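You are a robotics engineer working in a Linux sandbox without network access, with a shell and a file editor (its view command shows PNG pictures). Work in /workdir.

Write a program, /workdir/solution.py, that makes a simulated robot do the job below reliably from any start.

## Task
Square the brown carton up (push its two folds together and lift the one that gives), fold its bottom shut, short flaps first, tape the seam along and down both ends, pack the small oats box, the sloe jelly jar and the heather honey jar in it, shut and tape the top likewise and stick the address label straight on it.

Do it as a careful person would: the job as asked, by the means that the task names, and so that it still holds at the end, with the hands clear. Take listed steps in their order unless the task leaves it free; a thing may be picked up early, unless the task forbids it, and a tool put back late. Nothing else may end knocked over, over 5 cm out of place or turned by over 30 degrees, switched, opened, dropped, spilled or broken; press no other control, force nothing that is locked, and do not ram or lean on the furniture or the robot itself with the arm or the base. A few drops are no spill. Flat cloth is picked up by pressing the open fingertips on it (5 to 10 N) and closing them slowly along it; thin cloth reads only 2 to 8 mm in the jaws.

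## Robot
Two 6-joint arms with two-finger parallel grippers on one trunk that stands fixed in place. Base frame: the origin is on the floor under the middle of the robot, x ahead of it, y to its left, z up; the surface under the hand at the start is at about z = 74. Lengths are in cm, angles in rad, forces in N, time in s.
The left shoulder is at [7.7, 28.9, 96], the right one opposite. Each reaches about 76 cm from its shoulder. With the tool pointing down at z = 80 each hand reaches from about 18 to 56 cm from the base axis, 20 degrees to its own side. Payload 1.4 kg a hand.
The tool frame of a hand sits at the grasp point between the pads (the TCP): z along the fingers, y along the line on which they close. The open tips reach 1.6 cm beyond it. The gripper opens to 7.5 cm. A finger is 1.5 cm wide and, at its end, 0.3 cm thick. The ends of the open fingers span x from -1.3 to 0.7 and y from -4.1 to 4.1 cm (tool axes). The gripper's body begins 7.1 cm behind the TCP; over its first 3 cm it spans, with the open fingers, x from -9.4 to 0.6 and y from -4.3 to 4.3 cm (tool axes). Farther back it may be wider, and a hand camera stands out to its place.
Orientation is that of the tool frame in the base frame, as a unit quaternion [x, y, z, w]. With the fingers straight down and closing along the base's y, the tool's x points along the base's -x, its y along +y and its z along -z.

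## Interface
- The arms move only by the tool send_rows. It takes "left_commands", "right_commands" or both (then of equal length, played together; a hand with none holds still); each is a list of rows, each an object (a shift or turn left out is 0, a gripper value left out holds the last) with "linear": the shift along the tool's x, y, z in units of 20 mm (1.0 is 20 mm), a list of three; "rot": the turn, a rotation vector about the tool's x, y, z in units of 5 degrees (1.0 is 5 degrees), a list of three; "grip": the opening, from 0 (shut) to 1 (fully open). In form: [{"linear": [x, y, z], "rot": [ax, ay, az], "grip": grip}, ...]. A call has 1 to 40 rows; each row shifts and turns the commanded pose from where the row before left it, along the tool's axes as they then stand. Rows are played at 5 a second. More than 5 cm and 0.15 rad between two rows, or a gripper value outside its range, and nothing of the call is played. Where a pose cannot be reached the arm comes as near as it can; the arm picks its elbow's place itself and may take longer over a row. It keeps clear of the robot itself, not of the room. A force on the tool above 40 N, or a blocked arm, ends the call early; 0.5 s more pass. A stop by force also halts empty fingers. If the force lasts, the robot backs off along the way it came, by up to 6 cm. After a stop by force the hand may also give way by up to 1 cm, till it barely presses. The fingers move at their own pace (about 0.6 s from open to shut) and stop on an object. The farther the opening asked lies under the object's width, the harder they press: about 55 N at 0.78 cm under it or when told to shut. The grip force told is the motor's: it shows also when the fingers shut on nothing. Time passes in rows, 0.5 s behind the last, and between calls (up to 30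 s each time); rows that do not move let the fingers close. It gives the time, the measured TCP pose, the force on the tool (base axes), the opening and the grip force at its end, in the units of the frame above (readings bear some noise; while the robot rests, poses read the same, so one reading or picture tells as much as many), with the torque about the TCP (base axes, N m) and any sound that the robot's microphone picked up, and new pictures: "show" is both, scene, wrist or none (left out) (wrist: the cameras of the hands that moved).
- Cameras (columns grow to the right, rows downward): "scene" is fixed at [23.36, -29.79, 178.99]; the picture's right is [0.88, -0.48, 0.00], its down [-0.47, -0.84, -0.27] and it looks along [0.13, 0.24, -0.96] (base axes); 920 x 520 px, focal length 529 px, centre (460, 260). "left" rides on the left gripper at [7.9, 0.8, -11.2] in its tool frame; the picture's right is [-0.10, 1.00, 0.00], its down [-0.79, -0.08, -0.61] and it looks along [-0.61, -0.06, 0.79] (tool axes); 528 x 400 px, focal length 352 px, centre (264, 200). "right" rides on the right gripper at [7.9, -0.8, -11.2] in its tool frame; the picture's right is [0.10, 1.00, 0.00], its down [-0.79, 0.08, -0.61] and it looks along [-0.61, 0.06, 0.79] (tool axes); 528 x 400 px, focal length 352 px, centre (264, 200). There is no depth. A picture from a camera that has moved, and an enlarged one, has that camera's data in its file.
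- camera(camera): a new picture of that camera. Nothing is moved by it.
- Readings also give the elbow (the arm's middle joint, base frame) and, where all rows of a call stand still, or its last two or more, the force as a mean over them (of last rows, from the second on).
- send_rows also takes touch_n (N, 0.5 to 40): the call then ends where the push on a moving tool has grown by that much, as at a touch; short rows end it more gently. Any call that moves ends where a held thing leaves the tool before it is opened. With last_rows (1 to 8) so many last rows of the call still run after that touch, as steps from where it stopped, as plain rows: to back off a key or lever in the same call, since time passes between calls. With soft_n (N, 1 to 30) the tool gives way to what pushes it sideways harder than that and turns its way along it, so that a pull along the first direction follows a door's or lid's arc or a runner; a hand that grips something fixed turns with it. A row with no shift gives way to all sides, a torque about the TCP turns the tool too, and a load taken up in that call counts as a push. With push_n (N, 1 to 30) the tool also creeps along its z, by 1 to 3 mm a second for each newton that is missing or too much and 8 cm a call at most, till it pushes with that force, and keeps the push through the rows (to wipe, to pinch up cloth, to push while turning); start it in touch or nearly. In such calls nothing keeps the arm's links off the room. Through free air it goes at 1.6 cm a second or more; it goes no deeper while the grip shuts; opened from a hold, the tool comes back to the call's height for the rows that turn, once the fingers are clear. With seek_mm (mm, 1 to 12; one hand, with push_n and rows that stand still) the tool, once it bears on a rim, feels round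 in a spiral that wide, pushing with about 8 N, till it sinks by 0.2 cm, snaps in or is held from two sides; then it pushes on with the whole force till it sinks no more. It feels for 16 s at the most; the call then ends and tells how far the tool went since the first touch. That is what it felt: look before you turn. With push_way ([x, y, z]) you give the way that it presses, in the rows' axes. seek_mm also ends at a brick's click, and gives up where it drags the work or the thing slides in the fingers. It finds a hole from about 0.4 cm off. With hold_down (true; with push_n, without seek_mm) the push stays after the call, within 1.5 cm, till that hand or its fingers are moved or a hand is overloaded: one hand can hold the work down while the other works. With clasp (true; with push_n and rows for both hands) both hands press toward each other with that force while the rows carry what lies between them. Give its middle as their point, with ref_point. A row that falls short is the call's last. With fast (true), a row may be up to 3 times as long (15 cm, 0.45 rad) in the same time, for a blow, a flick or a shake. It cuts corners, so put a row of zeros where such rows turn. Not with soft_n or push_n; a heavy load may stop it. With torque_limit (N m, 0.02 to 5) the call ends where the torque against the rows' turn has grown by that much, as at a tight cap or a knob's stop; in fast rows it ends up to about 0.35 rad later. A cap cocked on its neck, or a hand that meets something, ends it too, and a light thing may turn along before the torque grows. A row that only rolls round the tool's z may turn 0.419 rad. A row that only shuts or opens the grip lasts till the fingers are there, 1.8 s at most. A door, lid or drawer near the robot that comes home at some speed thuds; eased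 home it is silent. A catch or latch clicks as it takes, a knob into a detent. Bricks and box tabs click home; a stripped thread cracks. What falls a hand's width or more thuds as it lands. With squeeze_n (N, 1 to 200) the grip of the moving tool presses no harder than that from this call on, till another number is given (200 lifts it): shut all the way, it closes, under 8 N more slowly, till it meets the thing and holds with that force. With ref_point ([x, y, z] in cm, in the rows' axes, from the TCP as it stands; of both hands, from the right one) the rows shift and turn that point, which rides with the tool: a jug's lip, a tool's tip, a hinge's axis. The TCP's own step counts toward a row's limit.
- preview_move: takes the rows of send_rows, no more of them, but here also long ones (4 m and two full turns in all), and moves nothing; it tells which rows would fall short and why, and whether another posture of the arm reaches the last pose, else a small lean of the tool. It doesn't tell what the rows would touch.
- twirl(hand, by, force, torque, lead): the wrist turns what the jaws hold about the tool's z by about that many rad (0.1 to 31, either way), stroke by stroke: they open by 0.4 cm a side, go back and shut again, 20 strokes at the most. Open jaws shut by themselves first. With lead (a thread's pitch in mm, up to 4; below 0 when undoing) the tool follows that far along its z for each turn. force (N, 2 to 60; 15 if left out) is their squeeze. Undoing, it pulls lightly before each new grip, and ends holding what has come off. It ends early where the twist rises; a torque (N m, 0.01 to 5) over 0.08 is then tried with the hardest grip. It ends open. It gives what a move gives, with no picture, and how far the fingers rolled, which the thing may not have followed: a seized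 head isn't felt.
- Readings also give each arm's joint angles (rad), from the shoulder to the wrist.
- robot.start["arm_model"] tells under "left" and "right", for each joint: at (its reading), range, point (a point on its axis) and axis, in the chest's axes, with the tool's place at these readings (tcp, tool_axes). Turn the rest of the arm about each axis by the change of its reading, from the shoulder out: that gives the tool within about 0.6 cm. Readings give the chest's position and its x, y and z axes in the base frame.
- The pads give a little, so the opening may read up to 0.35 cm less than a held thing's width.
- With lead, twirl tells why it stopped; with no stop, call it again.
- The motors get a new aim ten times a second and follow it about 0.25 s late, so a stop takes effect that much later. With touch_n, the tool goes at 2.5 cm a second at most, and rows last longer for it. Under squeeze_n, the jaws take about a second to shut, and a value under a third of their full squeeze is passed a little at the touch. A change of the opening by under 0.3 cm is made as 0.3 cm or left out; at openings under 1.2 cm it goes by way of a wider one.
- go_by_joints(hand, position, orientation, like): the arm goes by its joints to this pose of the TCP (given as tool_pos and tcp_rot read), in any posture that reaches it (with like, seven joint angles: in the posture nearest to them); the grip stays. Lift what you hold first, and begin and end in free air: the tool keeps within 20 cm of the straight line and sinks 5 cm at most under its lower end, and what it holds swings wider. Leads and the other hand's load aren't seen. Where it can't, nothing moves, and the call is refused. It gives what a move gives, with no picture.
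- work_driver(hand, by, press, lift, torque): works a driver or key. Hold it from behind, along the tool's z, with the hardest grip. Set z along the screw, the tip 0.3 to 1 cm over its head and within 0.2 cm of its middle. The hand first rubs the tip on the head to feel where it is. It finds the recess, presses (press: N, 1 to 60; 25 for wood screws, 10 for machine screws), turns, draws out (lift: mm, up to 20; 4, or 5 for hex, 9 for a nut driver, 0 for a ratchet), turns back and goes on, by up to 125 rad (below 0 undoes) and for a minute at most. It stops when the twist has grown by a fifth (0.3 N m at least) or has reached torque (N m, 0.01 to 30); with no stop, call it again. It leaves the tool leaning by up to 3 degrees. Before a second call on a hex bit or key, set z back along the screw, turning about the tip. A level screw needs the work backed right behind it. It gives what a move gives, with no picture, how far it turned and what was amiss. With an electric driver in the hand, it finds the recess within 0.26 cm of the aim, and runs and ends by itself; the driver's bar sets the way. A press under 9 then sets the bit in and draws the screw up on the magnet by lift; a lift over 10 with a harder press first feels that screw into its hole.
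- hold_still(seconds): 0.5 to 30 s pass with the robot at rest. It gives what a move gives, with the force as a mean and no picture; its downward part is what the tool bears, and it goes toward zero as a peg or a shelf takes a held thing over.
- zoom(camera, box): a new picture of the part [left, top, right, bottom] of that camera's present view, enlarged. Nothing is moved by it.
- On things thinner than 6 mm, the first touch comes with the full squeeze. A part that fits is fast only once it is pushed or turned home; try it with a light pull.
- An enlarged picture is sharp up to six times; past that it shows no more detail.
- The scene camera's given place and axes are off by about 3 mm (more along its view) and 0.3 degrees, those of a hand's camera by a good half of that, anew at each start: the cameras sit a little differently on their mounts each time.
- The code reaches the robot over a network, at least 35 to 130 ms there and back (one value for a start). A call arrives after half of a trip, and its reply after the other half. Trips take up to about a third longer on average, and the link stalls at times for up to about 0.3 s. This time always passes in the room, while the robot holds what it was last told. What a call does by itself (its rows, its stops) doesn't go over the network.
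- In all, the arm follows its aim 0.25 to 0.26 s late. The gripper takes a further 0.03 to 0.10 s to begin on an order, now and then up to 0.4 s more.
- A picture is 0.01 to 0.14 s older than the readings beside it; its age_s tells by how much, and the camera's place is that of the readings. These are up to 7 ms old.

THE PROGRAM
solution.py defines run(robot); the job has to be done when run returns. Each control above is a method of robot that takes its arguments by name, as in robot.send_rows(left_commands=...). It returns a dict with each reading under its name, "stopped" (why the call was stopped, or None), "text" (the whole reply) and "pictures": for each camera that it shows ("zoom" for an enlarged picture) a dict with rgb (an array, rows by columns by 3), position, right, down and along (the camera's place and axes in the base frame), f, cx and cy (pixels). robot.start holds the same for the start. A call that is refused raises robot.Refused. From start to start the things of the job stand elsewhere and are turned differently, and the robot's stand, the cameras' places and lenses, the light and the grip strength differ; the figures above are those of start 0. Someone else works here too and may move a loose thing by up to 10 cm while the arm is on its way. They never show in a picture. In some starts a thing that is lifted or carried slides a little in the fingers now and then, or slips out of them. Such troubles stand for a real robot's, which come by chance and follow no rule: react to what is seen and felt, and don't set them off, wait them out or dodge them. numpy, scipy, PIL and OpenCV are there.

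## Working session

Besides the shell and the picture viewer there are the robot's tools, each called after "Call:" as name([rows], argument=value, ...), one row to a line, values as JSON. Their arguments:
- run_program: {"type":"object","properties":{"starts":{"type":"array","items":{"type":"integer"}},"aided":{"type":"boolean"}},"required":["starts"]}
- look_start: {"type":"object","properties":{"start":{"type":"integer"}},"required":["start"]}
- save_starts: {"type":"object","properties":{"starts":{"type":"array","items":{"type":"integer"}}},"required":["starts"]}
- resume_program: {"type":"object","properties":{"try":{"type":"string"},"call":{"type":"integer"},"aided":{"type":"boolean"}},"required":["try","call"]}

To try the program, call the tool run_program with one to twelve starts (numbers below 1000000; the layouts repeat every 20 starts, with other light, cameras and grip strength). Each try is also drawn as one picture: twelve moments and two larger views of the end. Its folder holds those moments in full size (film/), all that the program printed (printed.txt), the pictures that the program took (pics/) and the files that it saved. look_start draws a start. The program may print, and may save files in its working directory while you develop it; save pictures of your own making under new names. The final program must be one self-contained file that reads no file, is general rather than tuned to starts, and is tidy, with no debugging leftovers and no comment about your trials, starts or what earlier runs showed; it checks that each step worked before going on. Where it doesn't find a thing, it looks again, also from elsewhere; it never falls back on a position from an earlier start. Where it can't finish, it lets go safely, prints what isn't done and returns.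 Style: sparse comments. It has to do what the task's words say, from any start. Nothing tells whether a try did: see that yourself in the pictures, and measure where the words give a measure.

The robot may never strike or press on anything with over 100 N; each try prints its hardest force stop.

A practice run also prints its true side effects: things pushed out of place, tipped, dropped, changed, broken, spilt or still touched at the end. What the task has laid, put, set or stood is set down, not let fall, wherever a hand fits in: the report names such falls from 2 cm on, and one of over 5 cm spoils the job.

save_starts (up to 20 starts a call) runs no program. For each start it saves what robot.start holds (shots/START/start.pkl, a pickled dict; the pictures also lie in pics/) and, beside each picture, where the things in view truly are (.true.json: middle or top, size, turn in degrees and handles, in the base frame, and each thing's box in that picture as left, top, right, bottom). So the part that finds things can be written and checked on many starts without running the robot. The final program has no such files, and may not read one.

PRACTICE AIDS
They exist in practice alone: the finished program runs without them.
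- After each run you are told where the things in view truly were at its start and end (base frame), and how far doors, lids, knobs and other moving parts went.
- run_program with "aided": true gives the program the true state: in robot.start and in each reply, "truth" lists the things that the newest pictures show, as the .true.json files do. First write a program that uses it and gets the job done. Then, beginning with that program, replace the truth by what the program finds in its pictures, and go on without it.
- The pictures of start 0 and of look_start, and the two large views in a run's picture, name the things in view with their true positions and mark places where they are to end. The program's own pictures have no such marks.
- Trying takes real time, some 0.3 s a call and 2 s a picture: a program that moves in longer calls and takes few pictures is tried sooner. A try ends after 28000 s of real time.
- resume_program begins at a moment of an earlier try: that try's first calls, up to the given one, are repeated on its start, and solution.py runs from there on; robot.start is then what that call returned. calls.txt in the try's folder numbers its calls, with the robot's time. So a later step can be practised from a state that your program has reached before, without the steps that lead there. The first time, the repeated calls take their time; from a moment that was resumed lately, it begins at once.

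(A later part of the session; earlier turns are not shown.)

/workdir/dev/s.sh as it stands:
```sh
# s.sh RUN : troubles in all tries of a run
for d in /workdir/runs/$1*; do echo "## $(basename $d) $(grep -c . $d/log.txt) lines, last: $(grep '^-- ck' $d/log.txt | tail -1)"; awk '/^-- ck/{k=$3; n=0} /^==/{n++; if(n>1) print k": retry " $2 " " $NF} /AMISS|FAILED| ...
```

Call:
run_program(starts=[80,81,82,84,86,87,89,90,91,92,94,96], aided=true)

```text
start 80: the program ran to its end; ended at 964 s after 670 calls; force stops 0; side effects: none; picture: runs/140_start80/film.png
truly, at the start (base frame, cm): brown carton middle [39.6, -16.6, 74.2], turned -102.0 degrees; small oats box middle [27.4, 16.5, 75.8], turned 49.0 degrees; brown carton inside top [35.2, -15.6, 81.8], turned -102.0 degrees; sloe jelly jar middle [29.7, 4.3, 77.1], turned 36.0 degrees; heather honey jar middle [37.1, 23.5, 77.1], turned -93.0 degrees; address label middle [51.0, 15.4, 81.5], turned -59.0 degrees; brown carton left bottom flap middle [32.0, -11.3, 74.8], turned to 0.0 degrees (shut 90.0, open 0.0); brown carton front bottom flap middle [30.9, -14.6, 74.2], turned to 0.0 degrees (shut 90.0, open 0.0); brown carton left wall middle [40.3, -13.1, 74.8], turned to 2.0 degrees (shut 90.0, open 0.0); brown carton back bottom flap middle [27.7, -29.3, 75.1], turned to 0.0 degrees (shut 90.0, open 0.0); brown carton left top flap middle [48.6, -15.0, 74.8], turned to 0.0 degrees (shut 90.0, open 0.0); brown carton front top flap middle [48.2, -18.5, 74.2], turned to 0.0 degrees (shut 90.0, open 0.0); brown carton back wall middle [36.3, -31.2, 75.1], turned to 178.0 degrees (shut 90.0, open 0.0); brown carton back top flap middle [45.0, -33.1, 75.1], turned to 0.0 degrees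 (shut 90.0, open 0.0); label feeder middle [53.2, 16.7, 77.7], turned -59.0 degrees
truly, at the end (base frame, cm): brown carton middle [46.5, -11.0, 79.2], turned -81.0 degrees; address label middle [36.6, -13.5, 84.5], turned -171.0 degrees; brown carton right top flap middle [40.1, -19.8, 83.9], turned to 90.7 degrees (shut 90.0, open 0.0); brown carton right wall middle [40.8, -23.6, 79.2], turned to 87.9 degrees (shut 90.0, open 0.0); brown carton back top flap middle [35.2, -13.4, 84.3], turned to 90.3 degrees (shut 90.0, open 0.0); brown carton back wall middle [31.5, -14.1, 79.2], turned to 92.1 degrees (shut 90.0, open 0.0); brown carton left top flap middle [37.9, -5.3, 83.9], turned to 89.9 degrees (shut 90.0, open 0.0); brown carton front top flap middle [42.8, -11.7, 84.3], turned to 90.2 degrees (shut 90.0, open 0.0); brown carton left wall middle [37.2, -1.5, 79.2], turned to 87.9 degrees (shut 90.0, open 0.0); red tape gun middle [46.5, -57.7, 76.9], turned 21.0 degrees; label feeder middle [53.2, 16.7, 77.7], turned -59.0 degrees
truly, parts that move: brown carton left bottom flap turns from 90 (shut) to 0 (open) degrees: 0 at the start, -0.3 to 167.1 on the way, 89.7 at the end; brown carton front bottom flap turns from 90 (shut) to 0 (open) degrees: 0 at the start, -1.4 to 90.3 on the way, 90 at the end; brown carton left wall turns from 90 (shut) to 0 (open) degrees: 2 at the start, 2 to 135 on the way, 87.9 at the end; brown carton back bottom flap turns from 90 (shut) to 0 (open) degrees: 0 at the start, -8.8 to 90.3 on the way, 90 at the end; brown carton left top flap turns from 90 (shut) to 0 (open) degrees: 0 at the start, -51.9 to 112.1 on the way, 89.9 at the end; brown carton front top flap turns from 90 (shut) to 0 (open) degrees: 0 at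 the start, -20.7 to 90.3 on the way, 90.2 at the end; brown carton back wall turns from 90 (shut) to 0 (open) degrees: 178 at the start, 45 to 178 on the way, 92.1 at the end; brown carton back top flap turns from 90 (shut) to 0 (open) degrees: 0 at the start, -24.3 to 90.4 on the way, 90.3 at the end
reached 20

start 81: the program ran to its end; ended at 1055 s after 713 calls; force stops 0; side effects: none; picture: runs/140_start81/film.png
truly, at the start (base frame, cm): brown carton middle [40.1, -21.4, 74.2], turned -64.0 degrees; small oats box middle [34.3, -2.8, 75.8], turned 89.0 degrees; brown carton inside top [36.1, -23.3, 81.8], turned -64.0 degrees; sloe jelly jar middle [27.0, 19.0, 77.1], turned 145.0 degrees; heather honey jar middle [26.5, 9.5, 77.1], turned -51.0 degrees; address label middle [44.1, 1.3, 81.5], turned -84.0 degrees; brown carton left bottom flap middle [30.9, -21.9, 74.8], turned to 0.0 degrees (shut 90.0, open 0.0); brown carton front bottom flap middle [32.1, -25.3, 74.2], turned to 0.0 degrees (shut 90.0, open 0.0); brown carton left wall middle [38.5, -18.2, 74.8], turned to 2.0 degrees (shut 90.0, open 0.0); label feeder middle [46.7, 1.6, 77.7], turned -84.0 degrees; brown carton back bottom flap middle [38.6, -38.8, 75.1], turned to 0.0 degrees (shut 90.0, open 0.0); brown carton back wall middle [46.6, -34.9, 75.1], turned to 178.0 degrees (shut 90.0, open 0.0); brown carton left top flap middle [46.2, -14.6, 74.8], turned to 0.0 degrees (shut 90.0, open 0.0); brown carton front top flap middle [48.1, -17.6, 74.2], turned to 0.0 degrees (shut 90.0, open 0.0); brown carton back top flap middle [54.6, -31.1, 75.1], turned to 0.0 degrees (shut 90.0, open 0.0); carton leaflet middle [71.9, -32.1, 87.3], turned -77.0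 degrees
truly, at the end (base frame, cm): brown carton middle [25.4, -15.3, 79.2], turned 90.0 degrees; small oats box middle [37.1, -16.3, 76.4], turned 87.0 degrees; address label middle [44.1, 1.4, 81.5], turned -84.0 degrees; brown carton left top flap middle [33.1, -22.7, 84.1], turned to 86.8 degrees (shut 90.0, open 0.0); brown carton left wall middle [33.1, -26.5, 79.2], turned to 90.3 degrees (shut 90.0, open 0.0); brown carton front top flap middle [28.4, -15.3, 86.6], turned to 52.2 degrees (shut 90.0, open 0.0); brown carton back top flap middle [38.9, -15.4, 87.6], turned to 30.7 degrees (shut 90.0, open 0.0); red tape gun middle [31.4, -55.9, 76.7], turned 105.0 degrees; brown carton back wall middle [40.8, -15.4, 79.2], turned to 89.7 degrees (shut 90.0, open 0.0); brown carton right top flap middle [33.1, -8.0, 83.9], turned to 90.1 degrees (shut 90.0, open 0.0); brown carton right bottom flap middle [33.1, -8.0, 74.5], turned to 89.7 degrees (shut 90.0, open 0.0); brown carton right wall middle [33.2, -4.1, 79.2], turned to 90.3 degrees (shut 90.0, open 0.0); label feeder middle [46.7, 1.6, 77.7], turned -84.0 degrees
truly, parts that move: brown carton left bottom flap turns from 90 (shut) to 0 (open) degrees: 0 at the start, -0.3 to 169 on the way, 89.7 at the end; brown carton front bottom flap turns from 90 (shut) to 0 (open) degrees: 0 at the start, -1.2 to 90.4 on the way, 90 at the end; brown carton left wall turns from 90 (shut) to 0 (open) degrees: 2 at the start, 2 to 135 on the way, 90.3 at the end; brown carton back bottom flap turns from 90 (shut) to 0 (open) degrees: 0 at the start, -8.4 to 90.4 on the way, 90 at the end; brown carton back wall turns from 90 (shut) to 0 (open) degrees: 178 at the start, 45 to 178 on the way, 89.7 at the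 end; brown carton left top flap turns from 90 (shut) to 0 (open) degrees: 0 at the start, -55 to 111.9 on the way, 86.8 at the end; brown carton front top flap turns from 90 (shut) to 0 (open) degrees: 0 at the start, -19.3 to 90.6 on the way, 52.2 at the end; brown carton back top flap turns from 90 (shut) to 0 (open) degrees: 0 at the start, -25.5 to 90.4 on the way, 30.7 at the end
FAILED 16 fold and tape the top's long flaps the back flap does not go down

start 82: the program ran to its end; ended at 104 s after 83 calls; force stops 0; side effects: none; picture: runs/140_start82/film.png
truly, at the start (base frame, cm): brown carton middle [34.8, -13.6, 74.2], turned -87.0 degrees; small oats box middle [28.6, 32.1, 75.8], turned -26.0 degrees; brown carton inside top [30.4, -13.8, 81.8], turned -87.0 degrees; sloe jelly jar middle [22.2, 13.4, 77.1], turned 87.0 degrees; heather honey jar middle [35.9, 7.0, 77.1], turned -150.0 degrees; address label middle [44.8, 21.3, 81.5], turned -109.0 degrees; brown carton left wall middle [34.7, -10.0, 74.8], turned to 2.0 degrees (shut 90.0, open 0.0); brown carton left bottom flap middle [26.2, -10.5, 74.8], turned to 0.0 degrees (shut 90.0, open 0.0); brown carton front bottom flap middle [26.0, -14.0, 74.2], turned to 0.0 degrees (shut 90.0, open 0.0); brown carton left top flap middle [43.1, -9.6, 74.8], turned to 0.0 degrees (shut 90.0, open 0.0); brown carton front top flap middle [43.7, -13.1, 74.2], turned to 0.0 degrees (shut 90.0, open 0.0); label feeder middle [47.2, 20.5, 77.7], turned -109.0 degrees; brown carton back wall middle [35.6, -28.5, 75.1], turned to 178.0 degrees (shut 90.0, open 0.0); brown carton back bottom flap middle [26.7, -29.0, 75.1], turned to 0.0 degrees (shut 90.0, open 0.0); brown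 carton back top flap middle [44.5, -28.1, 75.1], turned to 0.0 degrees (shut 90.0, open 0.0); brown carton right wall middle [35.8, -32.0, 74.4], turned to 2.0 degrees (shut 90.0, open 0.0)
truly, at the end (base frame, cm): brown carton middle [34.8, -13.6, 74.2], turned -87.0 degrees; small oats box middle [26.3, 33.4, 75.8], turned -30.0 degrees; brown carton inside top [30.4, -13.8, 81.8], turned -87.0 degrees; sloe jelly jar middle [28.4, 17.5, 77.1], turned 27.0 degrees; heather honey jar middle [35.8, 26.6, 76.6], turned -118.0 degrees; address label middle [44.8, 21.3, 81.5], turned -109.0 degrees; brown carton right bottom flap middle [27.3, -32.5, 74.4], turned to -0.0 degrees (shut 90.0, open 0.0); brown carton back bottom flap middle [26.7, -29.0, 75.1], turned to 0.0 degrees (shut 90.0, open 0.0); brown carton right wall middle [35.8, -32.0, 74.4], turned to 2.0 degrees (shut 90.0, open 0.0); brown carton back wall middle [35.6, -28.5, 75.1], turned to 178.0 degrees (shut 90.0, open 0.0); red tape gun middle [38.7, -54.4, 76.9], turned 24.0 degrees; brown carton right top flap middle [44.3, -31.6, 74.4], turned to -0.0 degrees (shut 90.0, open 0.0); brown carton back top flap middle [44.5, -28.1, 75.1], turned to 0.0 degrees (shut 90.0, open 0.0); brown carton front bottom flap middle [26.0, -14.0, 74.2], turned to 0.0 degrees (shut 90.0, open 0.0); brown carton left bottom flap middle [26.2, -10.5, 74.8], turned to 0.0 degrees (shut 90.0, open 0.0); brown carton left wall middle [34.7, -10.0, 74.8], turned to 2.0 degrees (shut 90.0, open 0.0)
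truly, parts that move: brown carton left wall turns from 90 (shut) to 0 (open) degrees: 2 at the start, 2 to 2 on the way, 2 at the end; brown carton left bottom flap turns from 90 (shut) to 0 (open) degrees: 0 at the start, 0 to 0 on the way, 0 at the end; brown carton front bottom flap turns from 90 (shut) to 0 (open) degrees: 0 at the start, 0 to 0 on the way, 0 at the end; brown carton left top flap turns from 90 (shut) to 0 (open) degrees: 0 at the start, 0 to 0 on the way, 0 at the end; brown carton front top flap turns from 90 (shut) to 0 (open) degrees: 0 at the start, 0 to 0 on the way, 0 at the end; brown carton back wall turns from 90 (shut) to 0 (open) degrees: 178 at the start, 178 to 178 on the way, 178 at the end; brown carton back bottom flap turns from 90 (shut) to 0 (open) degrees: 0 at the start, 0 to 0 on the way, 0 at the end; brown carton back top flap turns from 90 (shut) to 0 (open) degrees: 0 at the start, 0 to 0 on the way, 0 at the end
FAILED 1 make room the honey was not found again

start 84: the program ran to its end; ended at 990 s after 735 calls; force stops 0; side effects: none; picture: runs/140_start84/film.png
truly, at the start (base frame, cm): brown carton middle [38.0, -22.9, 74.2], turned -79.0 degrees; small oats box middle [22.5, 12.3, 75.8], turned -65.0 degrees; brown carton inside top [33.6, -23.7, 81.8], turned -79.0 degrees; sloe jelly jar middle [34.3, 1.7, 77.1], turned 156.0 degrees; heather honey jar middle [20.8, -5.6, 77.1], turned -68.0 degrees; address label middle [48.3, 9.3, 81.5], turned -104.0 degrees; brown carton left bottom flap middle [29.0, -21.0, 74.8], turned to 0.0 degrees (shut 90.0, open 0.0); brown carton front bottom flap middle [29.3, -24.5, 74.2], turned to 0.0 degrees (shut 90.0, open 0.0); brown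 carton left wall middle [37.3, -19.4, 74.8], turned to 2.0 degrees (shut 90.0, open 0.0); brown carton back bottom flap middle [32.1, -39.3, 75.1], turned to 0.0 degrees (shut 90.0, open 0.0); brown carton left top flap middle [45.7, -17.8, 74.8], turned to 0.0 degrees (shut 90.0, open 0.0); brown carton back wall middle [40.8, -37.6, 75.1], turned to 178.0 degrees (shut 90.0, open 0.0); brown carton front top flap middle [46.7, -21.2, 74.2], turned to 0.0 degrees (shut 90.0, open 0.0); brown carton back top flap middle [49.5, -35.9, 75.1], turned to 0.0 degrees (shut 90.0, open 0.0); label feeder middle [50.8, 8.7, 77.7], turned -104.0 degrees; carton leaflet middle [67.5, -23.6, 87.3], turned -76.0 degrees
truly, at the end (base frame, cm): brown carton middle [45.9, -11.3, 79.2], turned -80.0 degrees; address label middle [35.7, -13.4, 84.5], turned -172.0 degrees; brown carton right top flap middle [39.5, -20.1, 83.8], turned to 91.8 degrees (shut 90.0, open 0.0); brown carton right wall middle [40.2, -23.9, 79.2], turned to 87.8 degrees (shut 90.0, open 0.0); brown carton back top flap middle [34.6, -13.8, 84.3], turned to 90.3 degrees (shut 90.0, open 0.0); brown carton back wall middle [30.8, -14.4, 79.2], turned to 92.2 degrees (shut 90.0, open 0.0); brown carton right bottom flap middle [39.5, -20.1, 74.5], turned to 89.7 degrees (shut 90.0, open 0.0); brown carton left top flap middle [37.3, -5.6, 83.9], turned to 90.0 degrees (shut 90.0, open 0.0); brown carton left wall middle [36.5, -1.8, 79.2], turned to 87.8 degrees (shut 90.0, open 0.0); brown carton front top flap middle [42.1, -11.9, 84.3], turned to 90.2 degrees (shut 90.0, open 0.0); red tape gun middle [41.1, -61.8, 76.9], turned 33.0 degrees; label feeder middle [50.8, 8.7, 77.7], turned -104.0 degrees
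truly, parts that move: brown carton left bottom flap turns from 90 (shut) to 0 (open) degrees: 0 at the start, -1 to 170.1 on the way, 89.7 at the end; brown carton front bottom flap turns from 90 (shut) to 0 (open) degrees: 0 at the start, -1.4 to 90.3 on the way, 90 at the end; brown carton left wall turns from 90 (shut) to 0 (open) degrees: 2 at the start, 2 to 135 on the way, 87.8 at the end; brown carton back bottom flap turns from 90 (shut) to 0 (open) degrees: 0 at the start, -8 to 90.3 on the way, 90 at the end; brown carton left top flap turns from 90 (shut) to 0 (open) degrees: 0 at the start, -52 to 109.3 on the way, 90 at the end; brown carton back wall turns from 90 (shut) to 0 (open) degrees: 178 at the start, 45 to 178 on the way, 92.2 at the end; brown carton front top flap turns from 90 (shut) to 0 (open) degrees: 0 at the start, -21.2 to 90.3 on the way, 90.2 at the end; brown carton back top flap turns from 90 (shut) to 0 (open) degrees: 0 at the start, -24.5 to 90.4 on the way, 90.3 at the end
reached 20

start 86: the program ran to its end; ended at 1032 s after 721 calls; force stops 0; side effects: none; picture: runs/140_start86/film.png
truly, at the start (base frame, cm): brown carton middle [29.2, -5.2, 74.2], turned -91.0 degrees; small oats box middle [39.5, 27.8, 75.8], turned 75.0 degrees; brown carton inside top [24.8, -5.1, 81.8], turned -91.0 degrees; sloe jelly jar middle [32.4, 11.4, 77.1], turned 141.0 degrees; heather honey jar middle [23.5, 15.5, 77.1], turned -40.0 degrees; address label middle [55.0, 18.5, 81.5], turned -126.0 degrees; brown carton left wall middle [29.3, -1.7, 74.8], turned to 2.0 degrees (shut 90.0, open 0.0); brown carton left bottom flap middle [20.8, -1.6, 74.8], turned to 0.0 degrees (shut 90.0, open 0.0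); brown carton front bottom flap middle [20.4, -5.1, 74.2], turned to 0.0 degrees (shut 90.0, open 0.0); brown carton left top flap middle [37.8, -1.7, 74.8], turned to 0.0 degrees (shut 90.0, open 0.0); brown carton front top flap middle [38.1, -5.3, 74.2], turned to 0.0 degrees (shut 90.0, open 0.0); brown carton back wall middle [29.1, -20.2, 75.1], turned to 178.0 degrees (shut 90.0, open 0.0); brown carton back bottom flap middle [20.2, -20.1, 75.1], turned to 0.0 degrees (shut 90.0, open 0.0); brown carton back top flap middle [38.0, -20.2, 75.1], turned to 0.0 degrees (shut 90.0, open 0.0); label feeder middle [57.1, 17.0, 77.7], turned -126.0 degrees
truly, at the end (base frame, cm): brown carton middle [47.5, -11.6, 79.2], turned -82.0 degrees; address label middle [37.1, -13.6, 84.5], turned -172.0 degrees; brown carton right top flap middle [40.9, -20.1, 83.8], turned to 91.3 degrees (shut 90.0, open 0.0); brown carton right wall middle [41.6, -23.9, 79.2], turned to 88.7 degrees (shut 90.0, open 0.0); red tape gun middle [39.8, -50.0, 76.9], turned 21.0 degrees; brown carton back top flap middle [36.1, -13.6, 84.3], turned to 89.6 degrees (shut 90.0, open 0.0); brown carton back wall middle [32.4, -14.1, 79.2], turned to 91.3 degrees (shut 90.0, open 0.0); brown carton right bottom flap middle [40.9, -20.1, 74.5], turned to 89.7 degrees (shut 90.0, open 0.0); brown carton front top flap middle [43.7, -12.1, 84.3], turned to 90.2 degrees (shut 90.0, open 0.0); brown carton left top flap middle [38.9, -5.5, 83.9], turned to 89.9 degrees (shut 90.0, open 0.0); brown carton left wall middle [38.3, -1.8, 79.2], turned to 88.7 degrees (shut 90.0, open 0.0); label feeder middle [57.1, 17.0, 77.7], turned -126.0 degrees
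truly, parts that move: brown carton left wall turns from 90 (shut) to 0 (open) degrees: 2 at the start, 2 to 135 on the way, 88.7 at the end; brown carton left bottom flap turns from 90 (shut) to 0 (open) degrees: 0 at the start, -1.1 to 170.9 on the way, 89.7 at the end; brown carton front bottom flap turns from 90 (shut) to 0 (open) degrees: 0 at the start, -0.7 to 90.4 on the way, 90 at the end; brown carton left top flap turns from 90 (shut) to 0 (open) degrees: 0 at the start, -52.1 to 111.8 on the way, 89.9 at the end; brown carton front top flap turns from 90 (shut) to 0 (open) degrees: 0 at the start, -19.6 to 90.3 on the way, 90.2 at the end; brown carton back wall turns from 90 (shut) to 0 (open) degrees: 178 at the start, 45 to 178 on the way, 91.3 at the end; brown carton back bottom flap turns from 90 (shut) to 0 (open) degrees: 0 at the start, -6.8 to 90.5 on the way, 90 at the end; brown carton back top flap turns from 90 (shut) to 0 (open) degrees: 0 at the start, -23.4 to 90.4 on the way, 89.6 at the end
reached 20

start 87: the program ran to its end; ended at 272 s after 227 calls; force stops 0; side effects: none; picture: runs/140_start87/film.png
truly, at the start (base frame, cm): brown carton middle [38.3, -16.7, 74.2], turned -110.0 degrees; small oats box middle [46.3, 27.3, 75.8], turned 80.0 degrees; brown carton inside top [34.1, -15.2, 81.8], turned -110.0 degrees; sloe jelly jar middle [28.2, 15.1, 77.1], turned -118.0 degrees; heather honey jar middle [23.0, 27.1, 77.1], turned 69.0 degrees; address label middle [45.1, 9.6, 81.5], turned -124.0 degrees; brown carton left bottom flap middle [31.5, -10.5, 74.8], turned to 0.0 degrees (shut 90.0, open 0.0); brown carton front bottom flap middle [29.9, -13.7, 74.2], turned to 0.0 degrees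 (shut 90.0, open 0.0); label feeder middle [47.3, 8.1, 77.7], turned -124.0 degrees; brown carton left wall middle [39.5, -13.4, 74.8], turned to 2.0 degrees (shut 90.0, open 0.0); brown carton back bottom flap middle [24.8, -27.8, 75.1], turned to 0.0 degrees (shut 90.0, open 0.0); brown carton left top flap middle [47.5, -16.3, 74.8], turned to 0.0 degrees (shut 90.0, open 0.0); brown carton back wall middle [33.2, -30.8, 75.1], turned to 178.0 degrees (shut 90.0, open 0.0); brown carton front top flap middle [46.6, -19.7, 74.2], turned to 0.0 degrees (shut 90.0, open 0.0); brown carton back top flap middle [41.6, -33.8, 75.1], turned to 0.0 degrees (shut 90.0, open 0.0)
truly, at the end (base frame, cm): small oats box middle [46.3, 27.3, 75.8], turned 80.0 degrees; brown carton inside top [26.3, -21.3, 81.9], turned -109.0 degrees; sloe jelly jar middle [28.2, 15.1, 77.1], turned -118.0 degrees; address label middle [45.1, 9.6, 81.5], turned -124.0 degrees; brown carton back bottom flap middle [17.3, -34.1, 75.1], turned to 1.0 degrees (shut 90.0, open 0.0); brown carton back wall middle [25.7, -36.9, 75.2], turned to 177.6 degrees (shut 90.0, open 0.0); brown carton back top flap middle [34.1, -39.7, 75.2], turned to 0.2 degrees (shut 90.0, open 0.0); brown carton front bottom flap middle [22.1, -19.9, 74.3], turned to 0.9 degrees (shut 90.0, open 0.0); brown carton left bottom flap middle [23.5, -16.7, 74.9], turned to -0.5 degrees (shut 90.0, open 0.0); brown carton left wall middle [31.6, -19.4, 74.9], turned to 2.4 degrees (shut 90.0, open 0.0); brown carton front top flap middle [38.9, -25.5, 74.2], turned to 0.5 degrees (shut 90.0, open 0.0); brown carton left top flap middle [39.7, -22.1, 74.9], turned to -0.2 degrees (shut 90.0, open 0.0); red tape gun middle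 [43.5, -52.5, 76.9], turned 24.0 degrees; label feeder middle [47.3, 8.1, 77.7], turned -124.0 degrees
truly, parts that move: brown carton left bottom flap turns from 90 (shut) to 0 (open) degrees: 0 at the start, -6.8 to 0 on the way, -0.5 at the end; brown carton front bottom flap turns from 90 (shut) to 0 (open) degrees: 0 at the start, -0.3 to 8.7 on the way, 0.9 at the end; brown carton left wall turns from 90 (shut) to 0 (open) degrees: 2 at the start, 2 to 19.4 on the way, 2.4 at the end; brown carton back bottom flap turns from 90 (shut) to 0 (open) degrees: 0 at the start, 0 to 6.5 on the way, 1 at the end; brown carton left top flap turns from 90 (shut) to 0 (open) degrees: 0 at the start, -0.2 to 0 on the way, -0.2 at the end; brown carton back wall turns from 90 (shut) to 0 (open) degrees: 178 at the start, 160.6 to 178 on the way, 177.6 at the end; brown carton front top flap turns from 90 (shut) to 0 (open) degrees: 0 at the start, 0 to 0.6 on the way, 0.5 at the end; brown carton back top flap turns from 90 (shut) to 0 (open) degrees: 0 at the start, 0 to 0.2 on the way, 0.2 at the end
FAILED 2 open the carton it did not work

start 89: the program ran to its end; ended at 1056 s after 736 calls; force stops 0; side effects: none; picture: runs/140_start89/film.png
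truly, at the start (base frame, cm): brown carton middle [43.7, -22.5, 74.2], turned -68.0 degrees; small oats box middle [35.0, 12.3, 75.8], turned 74.0 degrees; brown carton inside top [39.6, -24.2, 81.8], turned -68.0 degrees; sloe jelly jar middle [29.6, -1.8, 77.1], turned -122.0 degrees; heather honey jar middle [41.3, 0.0, 77.1], turned -61.0 degrees; address label middle [55.3, 7.7, 81.5], turned -96.0 degrees; brown carton left bottom flap middle [34.5, -22.5, 74.8], turned to 0.0 degrees (shut 90.0, open 0.0); brown carton front bottom flap middle [35.5, -25.9, 74.2], turned to 0.0 degrees (shut 90.0, open 0.0); brown carton left wall middle [42.4, -19.3, 74.8], turned to 2.0 degrees (shut 90.0, open 0.0); brown carton back bottom flap middle [41.1, -39.7, 75.1], turned to 0.0 degrees (shut 90.0, open 0.0); brown carton left top flap middle [50.3, -16.1, 74.8], turned to 0.0 degrees (shut 90.0, open 0.0); brown carton front top flap middle [51.9, -19.2, 74.2], turned to 0.0 degrees (shut 90.0, open 0.0); brown carton back wall middle [49.4, -36.4, 75.1], turned to 178.0 degrees (shut 90.0, open 0.0); label feeder middle [57.9, 7.4, 77.7], turned -96.0 degrees; brown carton back top flap middle [57.6, -33.1, 75.1], turned to 0.0 degrees (shut 90.0, open 0.0)
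truly, at the end (base frame, cm): brown carton middle [46.7, -10.5, 79.2], turned -78.0 degrees; address label middle [36.7, -13.4, 84.6], turned -169.0 degrees; brown carton right top flap middle [40.7, -19.7, 83.8], turned to 91.4 degrees (shut 90.0, open 0.0); brown carton right wall middle [41.6, -23.4, 79.2], turned to 87.6 degrees (shut 90.0, open 0.0); brown carton back top flap middle [35.6, -13.6, 84.4], turned to 89.2 degrees (shut 90.0, open 0.0); brown carton back wall middle [31.8, -14.4, 79.2], turned to 92.4 degrees (shut 90.0, open 0.0); brown carton right bottom flap middle [40.7, -19.7, 74.5], turned to 89.7 degrees (shut 90.0, open 0.0); brown carton left top flap middle [37.8, -5.2, 83.9], turned to 89.8 degrees (shut 90.0, open 0.0); brown carton front top flap middle [43.0, -11.3, 84.3], turned to 90.1 degrees (shut 90.0, open 0.0); brown carton left wall middle [36.9, -1.5, 79.2], turned to 87.6 degrees (shut 90.0, open 0.0); red tape gun middle [48.1, -63.0, 76.9], turned 30.0 degrees; label feeder middle [57.9, 7.4, 77.7], turned -96.0 degrees
truly, parts that move: brown carton left bottom flap turns from 90 (shut) to 0 (open) degrees: 0 at the start, -0.8 to 172 on the way, 89.7 at the end; brown carton front bottom flap turns from 90 (shut) to 0 (open) degrees: 0 at the start, -20.8 to 90.4 on the way, 90 at the end; brown carton left wall turns from 90 (shut) to 0 (open) degrees: 2 at the start, 2 to 135 on the way, 87.6 at the end; brown carton back bottom flap turns from 90 (shut) to 0 (open) degrees: 0 at the start, -20.8 to 90.4 on the way, 90 at the end; brown carton left top flap turns from 90 (shut) to 0 (open) degrees: 0 at the start, -48.8 to 109.5 on the way, 89.8 at the end; brown carton front top flap turns from 90 (shut) to 0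 (open) degrees: 0 at the start, -20.9 to 90.3 on the way, 90.1 at the end; brown carton back wall turns from 90 (shut) to 0 (open) degrees: 178 at the start, 45 to 178 on the way, 92.4 at the end; brown carton back top flap turns from 90 (shut) to 0 (open) degrees: 0 at the start, -24.1 to 90.3 on the way, 89.2 at the end
reached 20

start 90: the program ran to its end; ended at 1292 s after 846 calls; force stops 0; side effects: none; picture: runs/140_start90/film.png
truly, at the start (base frame, cm): brown carton middle [37.7, -29.7, 74.2], turned -116.0 degrees; small oats box middle [37.0, 12.7, 75.8], turned 154.0 degrees; brown carton inside top [33.7, -27.7, 81.8], turned -116.0 degrees; sloe jelly jar middle [26.6, -3.3, 77.1], turned -102.0 degrees; heather honey jar middle [25.5, 7.6, 77.1], turned -49.0 degrees; address label middle [51.8, -4.0, 81.5], turned -71.0 degrees; brown carton left bottom flap middle [31.6, -22.8, 74.8], turned to 0.0 degrees (shut 90.0, open 0.0); brown carton front bottom flap middle [29.7, -25.8, 74.2], turned to 0.0 degrees (shut 90.0, open 0.0); brown carton left wall middle [39.2, -26.5, 74.8], turned to 2.0 degrees (shut 90.0, open 0.0); brown carton back bottom flap middle [23.2, -39.3, 75.1], turned to 0.0 degrees (shut 90.0, open 0.0); brown carton back wall middle [31.1, -43.2, 75.1], turned to 178.0 degrees (shut 90.0, open 0.0); brown carton left top flap middle [46.9, -30.2, 74.8], turned to 0.0 degrees (shut 90.0, open 0.0); brown carton front top flap middle [45.7, -33.6, 74.2], turned to 0.0 degrees (shut 90.0, open 0.0); brown carton back top flap middle [39.1, -47.0, 75.1], turned to 0.0 degrees (shut 90.0, open 0.0); label feeder middle [54.3, -3.1, 77.7], turned -71.0 degrees; carton leaflet middle [63.1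, -34.4, 87.3], turned -92.0 degrees
truly, at the end (base frame, cm): brown carton middle [44.5, -15.0, 79.2], turned -96.0 degrees; address label middle [51.8, -4.0, 81.5], turned -71.0 degrees; brown carton right top flap middle [35.9, -21.8, 83.9], turned to 90.9 degrees (shut 90.0, open 0.0); brown carton right wall middle [35.6, -25.6, 79.2], turned to 87.6 degrees (shut 90.0, open 0.0); brown carton back top flap middle [32.9, -14.4, 84.3], turned to 90.1 degrees (shut 90.0, open 0.0); brown carton back wall middle [29.1, -13.9, 79.2], turned to 92.4 degrees (shut 90.0, open 0.0); brown carton front top flap middle [40.7, -14.6, 84.3], turned to 90.3 degrees (shut 90.0, open 0.0); brown carton left top flap middle [37.7, -7.2, 83.9], turned to 90.0 degrees (shut 90.0, open 0.0); brown carton left wall middle [38.0, -3.3, 79.2], turned to 87.6 degrees (shut 90.0, open 0.0); red tape gun middle [38.7, -65.4, 76.9], turned 6.0 degrees; carton leaflet middle [64.3, -34.5, 87.3], turned -90.0 degrees
truly, parts that move: brown carton left bottom flap turns from 90 (shut) to 0 (open) degrees: 0 at the start, -2 to 172 on the way, 89.7 at the end; brown carton front bottom flap turns from 90 (shut) to 0 (open) degrees: 0 at the start, -1.5 to 90.4 on the way, 90 at the end; brown carton left wall turns from 90 (shut) to 0 (open) degrees: 2 at the start, 2 to 135 on the way, 87.6 at the end; brown carton back bottom flap turns from 90 (shut) to 0 (open) degrees: 0 at the start, -6.4 to 90.4 on the way, 90 at the end; brown carton back wall turns from 90 (shut) to 0 (open) degrees: 178 at the start, 45 to 178 on the way, 92.4 at the end; brown carton left top flap turns from 90 (shut) to 0 (open) degrees: 0 at the start, -55.4 to 111.9 on the way, 90 at the end; brown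 carton front top flap turns from 90 (shut) to 0 (open) degrees: 0 at the start, -19.9 to 90.3 on the way, 90.3 at the end; brown carton back top flap turns from 90 (shut) to 0 (open) degrees: 0 at the start, -18.4 to 90.4 on the way, 90.1 at the end
FAILED 19 stick the label on the label is not in the fingers

start 91: the program ran to its end; ended at 1654 s after 1177 calls; force stops 0; side effects: none; picture: runs/140_start91/film.png
truly, at the start (base frame, cm): brown carton middle [34.8, -8.5, 74.2], turned -86.0 degrees; small oats box middle [41.6, 27.5, 75.8], turned 144.0 degrees; brown carton inside top [30.3, -8.9, 81.8], turned -86.0 degrees; sloe jelly jar middle [34.0, 12.8, 77.1], turned -140.0 degrees; heather honey jar middle [44.4, 17.5, 77.1], turned 138.0 degrees; address label middle [56.8, 24.7, 81.5], turned -103.0 degrees; brown carton left wall middle [34.5, -5.0, 74.8], turned to 2.0 degrees (shut 90.0, open 0.0); brown carton front bottom flap middle [25.9, -9.2, 74.2], turned to 0.0 degrees (shut 90.0, open 0.0); brown carton left bottom flap middle [26.1, -5.7, 74.8], turned to 0.0 degrees (shut 90.0, open 0.0); brown carton back wall middle [35.9, -23.5, 75.1], turned to 178.0 degrees (shut 90.0, open 0.0); brown carton back bottom flap middle [27.1, -24.2, 75.1], turned to 0.0 degrees (shut 90.0, open 0.0); brown carton left top flap middle [43.0, -4.4, 74.8], turned to 0.0 degrees (shut 90.0, open 0.0); brown carton front top flap middle [43.7, -7.9, 74.2], turned to 0.0 degrees (shut 90.0, open 0.0); brown carton back top flap middle [44.8, -22.8, 75.1], turned to 0.0 degrees (shut 90.0, open 0.0); label feeder middle [59.4, 24.1, 77.7], turned -103.0 degrees; red tape gun middle [43.7, -40.9, 76.9], turned 12.0 degrees
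truly, at the end (base frame, cm): brown carton middle [44.3, 1.9, 79.2], turned -72.0 degrees; address label middle [34.3, -1.3, 84.5], turned -163.0 degrees; brown carton right top flap middle [39.3, -7.8, 83.8], turned to 91.9 degrees (shut 90.0, open 0.0); label feeder middle [59.4, 24.1, 77.7], turned -103.0 degrees; brown carton right wall middle [40.6, -11.4, 79.2], turned to 87.8 degrees (shut 90.0, open 0.0); brown carton left wall middle [33.6, 9.8, 79.2], turned to 87.8 degrees (shut 90.0, open 0.0); brown carton back top flap middle [33.5, -2.3, 84.3], turned to 90.3 degrees (shut 90.0, open 0.0); brown carton left top flap middle [34.9, 6.3, 83.9], turned to 90.0 degrees (shut 90.0, open 0.0); brown carton back wall middle [29.9, -3.5, 79.2], turned to 92.2 degrees (shut 90.0, open 0.0); brown carton front top flap middle [40.7, 0.7, 84.3], turned to 90.2 degrees (shut 90.0, open 0.0); red tape gun middle [56.8, -32.9, 76.9], turned 48.0 degrees
truly, parts that move: brown carton left wall turns from 90 (shut) to 0 (open) degrees: 2 at the start, 2 to 135 on the way, 87.8 at the end; brown carton front bottom flap turns from 90 (shut) to 0 (open) degrees: 0 at the start, -3.7 to 90.3 on the way, 90 at the end; brown carton left bottom flap turns from 90 (shut) to 0 (open) degrees: 0 at the start, -0.2 to 165.5 on the way, 89.7 at the end; brown carton back wall turns from 90 (shut) to 0 (open) degrees: 178 at the start, 45 to 178 on the way, 92.2 at the end; brown carton back bottom flap turns from 90 (shut) to 0 (open) degrees: 0 at the start, -7.5 to 90.3 on the way, 90 at the end; brown carton left top flap turns from 90 (shut) to 0 (open) degrees: 0 at the start, -52 to 113.8 on the way, 90 at the end; brown carton front top flap turns from 90 (shut)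 to 0 (open) degrees: 0 at the start, -21.3 to 90.4 on the way, 90.2 at the end; brown carton back top flap turns from 90 (shut) to 0 (open) degrees: 0 at the start, -34.9 to 90.4 on the way, 90.3 at the end
FAILED 19 stick the label on the label was not found again

start 92: the program ran to its end; ended at 384 s after 274 calls; force stops 0; side effects: none; picture: runs/140_start92/film.png
truly, at the start (base frame, cm): brown carton middle [49.4, -14.4, 74.2], turned -58.0 degrees; small oats box middle [70.7, 4.4, 75.8], turned -80.0 degrees; brown carton inside top [45.6, -16.7, 81.8], turned -58.0 degrees; sloe jelly jar middle [41.1, 7.0, 77.1], turned 58.0 degrees; heather honey jar middle [41.6, 19.0, 77.1], turned 121.0 degrees; address label middle [55.5, 17.2, 81.5], turned -78.0 degrees; brown carton left bottom flap middle [40.4, -15.9, 74.8], turned to 0.0 degrees (shut 90.0, open 0.0); brown carton front bottom flap middle [41.9, -19.0, 74.2], turned to 0.0 degrees (shut 90.0, open 0.0); brown carton left wall middle [47.6, -11.4, 74.8], turned to 2.0 degrees (shut 90.0, open 0.0); brown carton back bottom flap middle [49.8, -31.8, 75.1], turned to 0.0 degrees (shut 90.0, open 0.0); brown carton left top flap middle [54.8, -6.9, 74.8], turned to 0.0 degrees (shut 90.0, open 0.0); brown carton back wall middle [57.3, -27.1, 75.1], turned to 178.0 degrees (shut 90.0, open 0.0); brown carton front top flap middle [57.0, -9.7, 74.2], turned to 0.0 degrees (shut 90.0, open 0.0); label feeder middle [58.0, 17.8, 77.7], turned -78.0 degrees; brown carton back top flap middle [64.9, -22.4, 75.1], turned to 0.0 degrees (shut 90.0, open 0.0)
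truly, at the end (base frame, cm): brown carton middle [40.3, -27.2, 86.6], turned -42.0 degrees; small oats box middle [48.6, 29.5, 75.8], turned -59.0 degrees; brown carton inside top [45.5, -21.6, 91.1], turned -42.0 degrees; sloe jelly jar middle [38.6, 29.4, 77.1], turned 150.0 degrees; heather honey jar middle [41.6, 19.0, 77.1], turned 121.0 degrees; address label middle [55.5, 17.2, 81.5], turned -78.0 degrees; brown carton front bottom flap middle [40.3, -27.3, 95.5], turned to -0.4 degrees (shut 90.0, open 0.0); brown carton left bottom flap middle [38.2, -15.1, 95.1], turned to 1.4 degrees (shut 90.0, open 0.0); brown carton left wall middle [38.2, -15.0, 86.6], turned to 79.4 degrees (shut 90.0, open 0.0); brown carton front top flap middle [40.4, -27.2, 77.8], turned to 0.9 degrees (shut 90.0, open 0.0); brown carton right bottom flap middle [54.6, -30.1, 95.1], turned to 0.8 degrees (shut 90.0, open 0.0); brown carton right wall middle [54.7, -30.1, 86.6], turned to 79.4 degrees (shut 90.0, open 0.0); brown carton back bottom flap middle [52.5, -18.0, 95.5], turned to 1.4 degrees (shut 90.0, open 0.0); brown carton left top flap middle [38.2, -15.0, 78.2], turned to -0.7 degrees (shut 90.0, open 0.0); brown carton back wall middle [52.5, -17.9, 86.6], turned to 100.6 degrees (shut 90.0, open 0.0); brown carton right top flap middle [54.6, -30.1, 78.2], turned to 0.1 degrees (shut 90.0, open 0.0)
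truly, parts that move: brown carton left bottom flap turns from 90 (shut) to 0 (open) degrees: 0 at the start, -1.1 to 9.9 on the way, 1.4 at the end; brown carton front bottom flap turns from 90 (shut) to 0 (open) degrees: 0 at the start, -11.5 to 2.1 on the way, -0.4 at the end; brown carton left wall turns from 90 (shut) to 0 (open) degrees: 2 at the start, 2 to 135 on the way, 79.4 at the end; brown carton back bottom flap turns from 90 (shut) to 0 (open) degrees: 0 at the start, -14.4 to 9 on the way, 1.4 at the end; brown carton left top flap turns from 90 (shut) to 0 (open) degrees: 0 at the start, -0.8 to 0 on the way, -0.7 at the end; brown carton back wall turns from 90 (shut) to 0 (open) degrees: 178 at the start, 45 to 178 on the way, 100.6 at the end; brown carton front top flap turns from 90 (shut) to 0 (open) degrees: 0 at the start, -0.7 to 5.4 on the way, 0.9 at the end; brown carton back top flap turns from 90 (shut) to 0 (open) degrees: 0 at the start, 0 to 2.4 on the way, 0.6 at the end
FAILED 5 fold the bottom's short flaps stopped in row 4 (left hand): the arm was blocked (arm near the other arm); the commanded pose is now the measured one

start 94: the program ran to its end; ended at 1313 s after 922 calls; force stops 0; side effects: none; picture: runs/140_start94/film.png
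truly, at the start (base frame, cm): brown carton middle [51.8, -15.5, 74.2], turned -90.0 degrees; small oats box middle [58.0, 0.4, 75.8], turned -177.0 degrees; brown carton inside top [47.3, -15.5, 81.8], turned -90.0 degrees; sloe jelly jar middle [53.6, 17.6, 77.1], turned 177.0 degrees; heather honey jar middle [46.6, 7.9, 77.1], turned -158.0 degrees; address label middle [62.8, 13.0, 81.5], turned -90.0 degrees; brown carton left bottom flap middle [43.3, -12.0, 74.8], turned to 0.0 degrees (shut 90.0, open 0.0); brown carton front bottom flap middle [42.9, -15.5, 74.2], turned to 0.0 degrees (shut 90.0, open 0.0); brown carton left wall middle [51.8, -12.0, 74.8], turned to 2.0 degrees (shut 90.0, open 0.0); brown carton back bottom flap middle [42.9, -30.5, 75.1], turned to 0.0 degrees (shut 90.0, open 0.0); brown carton back wall middle [51.8, -30.5, 75.1], turned to 178.0 degrees (shut 90.0, open 0.0); brown carton left top flap middle [60.3, -12.0, 74.8], turned to 0.0 degrees (shut 90.0, open 0.0); brown carton front top flap middle [60.7, -15.5, 74.2], turned to 0.0 degrees (shut 90.0, open 0.0); brown carton back top flap middle [60.7, -30.5, 75.1], turned to 0.0 degrees (shut 90.0, open 0.0)
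truly, at the end (base frame, cm): brown carton middle [51.3, -11.6, 79.2], turned -82.0 degrees; address label middle [41.2, -12.8, 84.5], turned -171.0 degrees; brown carton right top flap middle [44.8, -19.9, 83.9], turned to 89.9 degrees (shut 90.0, open 0.0); brown carton right wall middle [45.3, -23.7, 79.2], turned to 90.2 degrees (shut 90.0, open 0.0); brown carton back top flap middle [39.9, -13.2, 84.3], turned to 90.2 degrees (shut 90.0, open 0.0); brown carton back wall middle [36.1, -13.7, 79.2], turned to 89.8 degrees (shut 90.0, open 0.0); brown carton right bottom flap middle [44.8, -19.9, 74.5], turned to 89.7 degrees (shut 90.0, open 0.0); brown carton front top flap middle [47.5, -12.1, 84.3], turned to 90.1 degrees (shut 90.0, open 0.0); brown carton left wall middle [42.1, -1.6, 79.2], turned to 90.2 degrees (shut 90.0, open 0.0); brown carton left top flap middle [42.6, -5.4, 83.9], turned to 89.9 degrees (shut 90.0, open 0.0); red tape gun middle [54.3, -57.9, 76.9], turned 24.0 degrees
truly, parts that move: brown carton left bottom flap turns from 90 (shut) to 0 (open) degrees: 0 at the start, -0.7 to 165.2 on the way, 89.7 at the end; brown carton front bottom flap turns from 90 (shut) to 0 (open) degrees: 0 at the start, -20.7 to 90.3 on the way, 90 at the end; brown carton left wall turns from 90 (shut) to 0 (open) degrees: 2 at the start, 2 to 135 on the way, 90.2 at the end; brown carton back bottom flap turns from 90 (shut) to 0 (open) degrees: 0 at the start, -16.4 to 90.3 on the way, 90 at the end; brown carton back wall turns from 90 (shut) to 0 (open) degrees: 178 at the start, 45 to 178 on the way, 89.8 at the end; brown carton left top flap turns from 90 (shut) to 0 (open) degrees: 0 at the start, -48.8 to 115.1 on the way, 89.9 at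 the end; brown carton front top flap turns from 90 (shut) to 0 (open) degrees: 0 at the start, -21.9 to 90.3 on the way, 90.1 at the end; brown carton back top flap turns from 90 (shut) to 0 (open) degrees: 0 at the start, -33 to 90.4 on the way, 90.2 at the end
reached 20

start 96: the program ran to its end; ended at 1210 s after 838 calls; force stops 0; side effects: none; picture: runs/140_start96/film.png
truly, at the start (base frame, cm): brown carton middle [49.9, -21.6, 74.2], turned -79.0 degrees; small oats box middle [58.2, -1.9, 75.8], turned 45.0 degrees; brown carton inside top [45.5, -22.4, 81.8], turned -79.0 degrees; sloe jelly jar middle [40.9, 16.3, 77.1], turned -86.0 degrees; heather honey jar middle [48.8, 9.4, 77.1], turned 41.0 degrees; address label middle [60.5, 15.1, 81.5], turned -83.0 degrees; brown carton left bottom flap middle [40.9, -19.8, 74.8], turned to 0.0 degrees (shut 90.0, open 0.0); brown carton front bottom flap middle [41.2, -23.3, 74.2], turned to 0.0 degrees (shut 90.0, open 0.0); brown carton left wall middle [49.2, -18.1, 74.8], turned to 2.0 degrees (shut 90.0, open 0.0); brown carton left top flap middle [57.5, -16.5, 74.8], turned to 0.0 degrees (shut 90.0, open 0.0); brown carton back bottom flap middle [44.1, -38.0, 75.1], turned to 0.0 degrees (shut 90.0, open 0.0); brown carton front top flap middle [58.6, -19.9, 74.2], turned to 0.0 degrees (shut 90.0, open 0.0); brown carton back wall middle [52.8, -36.3, 75.1], turned to 178.0 degrees (shut 90.0, open 0.0); brown carton back top flap middle [61.5, -34.6, 75.1], turned to 0.0 degrees (shut 90.0, open 0.0)
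truly, at the end (base frame, cm): brown carton middle [40.8, -8.1, 79.2], turned 33.0 degrees; small oats box middle [46.7, -17.9, 76.4], turned 33.0 degrees; brown carton inside top [45.0, -14.5, 74.8], turned 33.0 degrees; heather honey jar middle [47.8, -10.2, 77.8], turned 17.0 degrees; address label middle [60.5, 15.1, 81.5], turned -83.0 degrees; brown carton left top flap middle [39.0, -18.3, 84.1], turned to 87.1 degrees (shut 90.0, open 0.0); brown carton left wall middle [36.0, -20.5, 79.2], turned to 87.4 degrees (shut 90.0, open 0.0); brown carton back top flap middle [50.1, -21.0, 88.1], turned to -7.5 degrees (shut 90.0, open 0.0); brown carton front top flap middle [40.9, -8.2, 88.1], turned to 1.7 degrees (shut 90.0, open 0.0); brown carton back wall middle [49.8, -20.6, 79.2], turned to 92.6 degrees (shut 90.0, open 0.0); brown carton back bottom flap middle [47.7, -17.4, 74.2], turned to 90.0 degrees (shut 90.0, open 0.0); brown carton right top flap middle [51.8, -10.2, 85.4], turned to 67.0 degrees (shut 90.0, open 0.0); brown carton front bottom flap middle [42.9, -11.3, 74.2], turned to 90.0 degrees (shut 90.0, open 0.0); label feeder middle [63.0, 15.4, 77.7], turned -83.0 degrees; brown carton right wall middle [54.6, -8.2, 79.2], turned to 87.4 degrees (shut 90.0, open 0.0); red tape gun middle [56.7, -59.1, 76.9], turned 27.0 degrees
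truly, parts that move: brown carton left bottom flap turns from 90 (shut) to 0 (open) degrees: 0 at the start, -1.5 to 164.6 on the way, 89.7 at the end; brown carton front bottom flap turns from 90 (shut) to 0 (open) degrees: 0 at the start, -1.3 to 90.3 on the way, 90 at the end; brown carton left wall turns from 90 (shut) to 0 (open) degrees: 2 at the start, 2 to 135 on the way, 87.4 at the end; brown carton left top flap turns from 90 (shut) to 0 (open) degrees: 0 at the start, -54.5 to 112.5 on the way, 87.1 at the end; brown carton back bottom flap turns from 90 (shut) to 0 (open) degrees: 0 at the start, -8.5 to 90.3 on the way, 90 at the end; brown carton front top flap turns from 90 (shut) to 0 (open) degrees: 0 at the start, -23.5 to 14.6 on the way, 1.7 at the end; brown carton back wall turns from 90 (shut) to 0 (open) degrees: 178 at the start, 45 to 178 on the way, 92.6 at the end; brown carton back top flap turns from 90 (shut) to 0 (open) degrees: 0 at the start, -38.1 to 2.3 on the way, -7.5 at the end
FAILED 16 fold and tape the top's long flaps the front flap does not go down
```

```bash
cd /workdir/dev && N=7 W=115 ./s.sh 140
```

```text
## 140_start80 327 lines, last: -- ck 19 call 633 real 1391
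10: ! tight way 0.7 ('left', 'stand:1.3') ('right', 'b(43,-23):2.5')
12: ! stop 528.2 stopped in row 5 (left hand): the held thing left the tool; the commanded pose is now the measured
12: AMISS stopped in row 5 (left hand): the held thing left the tool; the commanded pose is now the measured o
12: retry pack t535
12: ! tight way 0.2 ('left', 'reach:1.4')
13: ! tight way 0.6 ('left', 'reach:1.4')
14: ! tight way 0.6 ('left', 'reach:1.4')
## 140_start81 400 lines, last: -- ck 16 call 493 real 1038
6: ! tight way 1.2 ('left', 'stand:-0.2')
7: ! tight way 0.4 ('left', 'reach:1.6') ('right', 'j3:2.0')
12: ! tight way 0.1 ('left', 'other:-0.7')
13: ! tight way 0.9 ('left', 'other:1.1')
13: ! tight way 0.4 ('left', 'reach:1.6')
14: ! tight way 0.4 ('left', 'reach:1.1')
14: ! tight way 0.4 ('left', 'reach:1.6')
## 140_start82 21 lines, last: -- ck 1 call 28 real 56
1:FAILED the honey was not found again
## 140_start84 352 lines, last: -- ck 19 call 699 real 1448
1: ! stop 88.3 stopped in row 5 (left hand): the held thing left the tool; the commanded pose is now the measured o
1: AMISS stopped in row 5 (left hand): the held thing left the tool; the commanded pose is now the measured o
1: ! stop 88.8 stopped in row 1 (left hand): the held thing left the tool; the commanded pose is now the measured o
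1: retry prepare t96
6: wide search 0.47813293 0.13909985470421618
10: ! tight way 0.3 ('left', 'stand:1.6') ('right', 'b(43,-23):2.5')
13: ! tight way 0.6 ('left', 'reach:1.4')
## 140_start86 372 lines, last: -- ck 19 call 684 real 1564
8: ! stop 418.0 stopped in row 25 (right hand): the held thing left the tool; the commanded pose is now the measure
8: ~ ['heard: thud']
8: AMISS stopped in row 25 (right hand): the held thing left the tool; the commanded pose is now the measured
8: retry tape_other_end t429
12: ! tight way 0.5 ('left', 'reach:1.5')
13: ! tight way 0.2 ('left', 'b(28,-10):0.4')
13: ! tight way 0.5 ('left', 'reach:1.5')
## 140_start87 123 lines, last: -- ck 2 call 53 real 86
2: wide search 0.71776277 0.1129849138573087
2: retry open_up t120
2: retry open_up t141
2: ! stop 151.3 out of reach ["right hand out of reach, approached as far as the arm can: row 3 (row 3: BODY; short
2: retry open_up t157
2: ! stop 165.4 out of reach ["right hand out of reach, approached as far as the arm can: row 3 (row 3: BODY; short
2: ! stop 166.2 out of reach ["right hand out of reach, approached as far as the arm can: row 1 (row 1: BODY; short
## 140_start89 364 lines, last: -- ck 19 call 699 real 1575
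3: ! tight way 0.1 ('right', 'self:0.5')
5: retry shut_short t266
5: ! tight way 0.7 ('right', 'other:1.1')
6: ! tight way 0.2 ('left', 'b(29,-15):0.7')
10: ! tight way 0.7 ('left', 'stand:0.9') ('right', 'b(44,-23):2.5')
12: ! tight way 0.3 ('left', 'reach:1.7')
13: ! tight way 0.3 ('left', 'reach:1.7')
## 140_start90 392 lines, last: -- ck 19 call 686 real 1699
6: ! tight way 1.2 ('left', 'stand:-0.6')
7: ! tight way 0.4 ('left', 'b(32,-10):1.6') ('right', 'j3:2.4')
12: ! tight way 0.2 ('left', 'b(30,2):0.1')
12: ! tight way 1.0 ('left', 'b(30,2):0.9')
13: ! tight way 0.5 ('left', 'reach:1.5')
14: ! tight way 0.5 ('left', 'reach:1.5')
16: ! tight way 1.2 ('left', 'stand:-1.1')
## 140_start91 556 lines, last: -- ck 19 call 1103 real 2865
6: ! stop 280.7 out of reach ["right hand out of reach, approached as far as the arm can: row 1 (row 1: the arm can
12: ! tight way 0.7 ('left', 'reach:1.0')
13: ! tight way 0.6 ('left', 'b(28,-12):0.3')
13: ! tight way 1.0 ('left', 'reach:1.0')
14: ! tight way 1.0 ('left', 'reach:1.0')
14: ! tight way 0.1 ('left', 'reach:1.0')
15: AMISS the carton has been moved
## 140_start92 126 lines, last: -- ck 5 call 147 real 262
1: retry prepare t80
1: ! tight way 0.5 ('left', 'b(57,18):0.7')
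5: AMISS the carton has been moved
5: retry shut_short t225
5: ! stop 238.4 out of reach ['left hand out of reach, approached as far as the arm can: row 9 (row 9: the arm woul
5: ! stop 239.2 stopped in row 1 (left hand): the arm was blocked (arm near the other arm); the commanded pose is n
5: AMISS stopped in row 1 (left hand): the arm was blocked (arm near the other arm); the commanded pose is no
## 140_start94 420 lines, last: -- ck 19 call 885 real 2068
5: ! tight way 0.0 ('right', 'other:1.5')
6: wide search 0.44020906 0.15081158749862694
7: ! tight way 0.6 ('left', 'b(39,-10):1.4') ('right', 'reach:1.1')
12: ! tight way 0.6 ('left', 'reach:1.4')
13: ! tight way 0.6 ('left', 'b(49,-7):1.1')
13: ! tight way 0.1 ('left', 'reach:1.4')
14: ! tight way 0.6 ('left', 'reach:1.4')
## 140_start96 450 lines, last: -- ck 16 call 674 real 1549
1: retry prepare t78
1: ! tight way 0.1 ('left', 'reach:1.9')
6: ! tight way 0.1 ('right', 'reach:1.1')
6: ! tight way 0.6 ('right', 'reach:1.0')
7: ! tight way 0.5 ('left', 'reach:1.5') ('right', 'reach:0.6')
8: ! tight way 0.5 ('right', 'reach:1.0')
12: ! tight way 0.5 ('left', 'reach:1.5')
```

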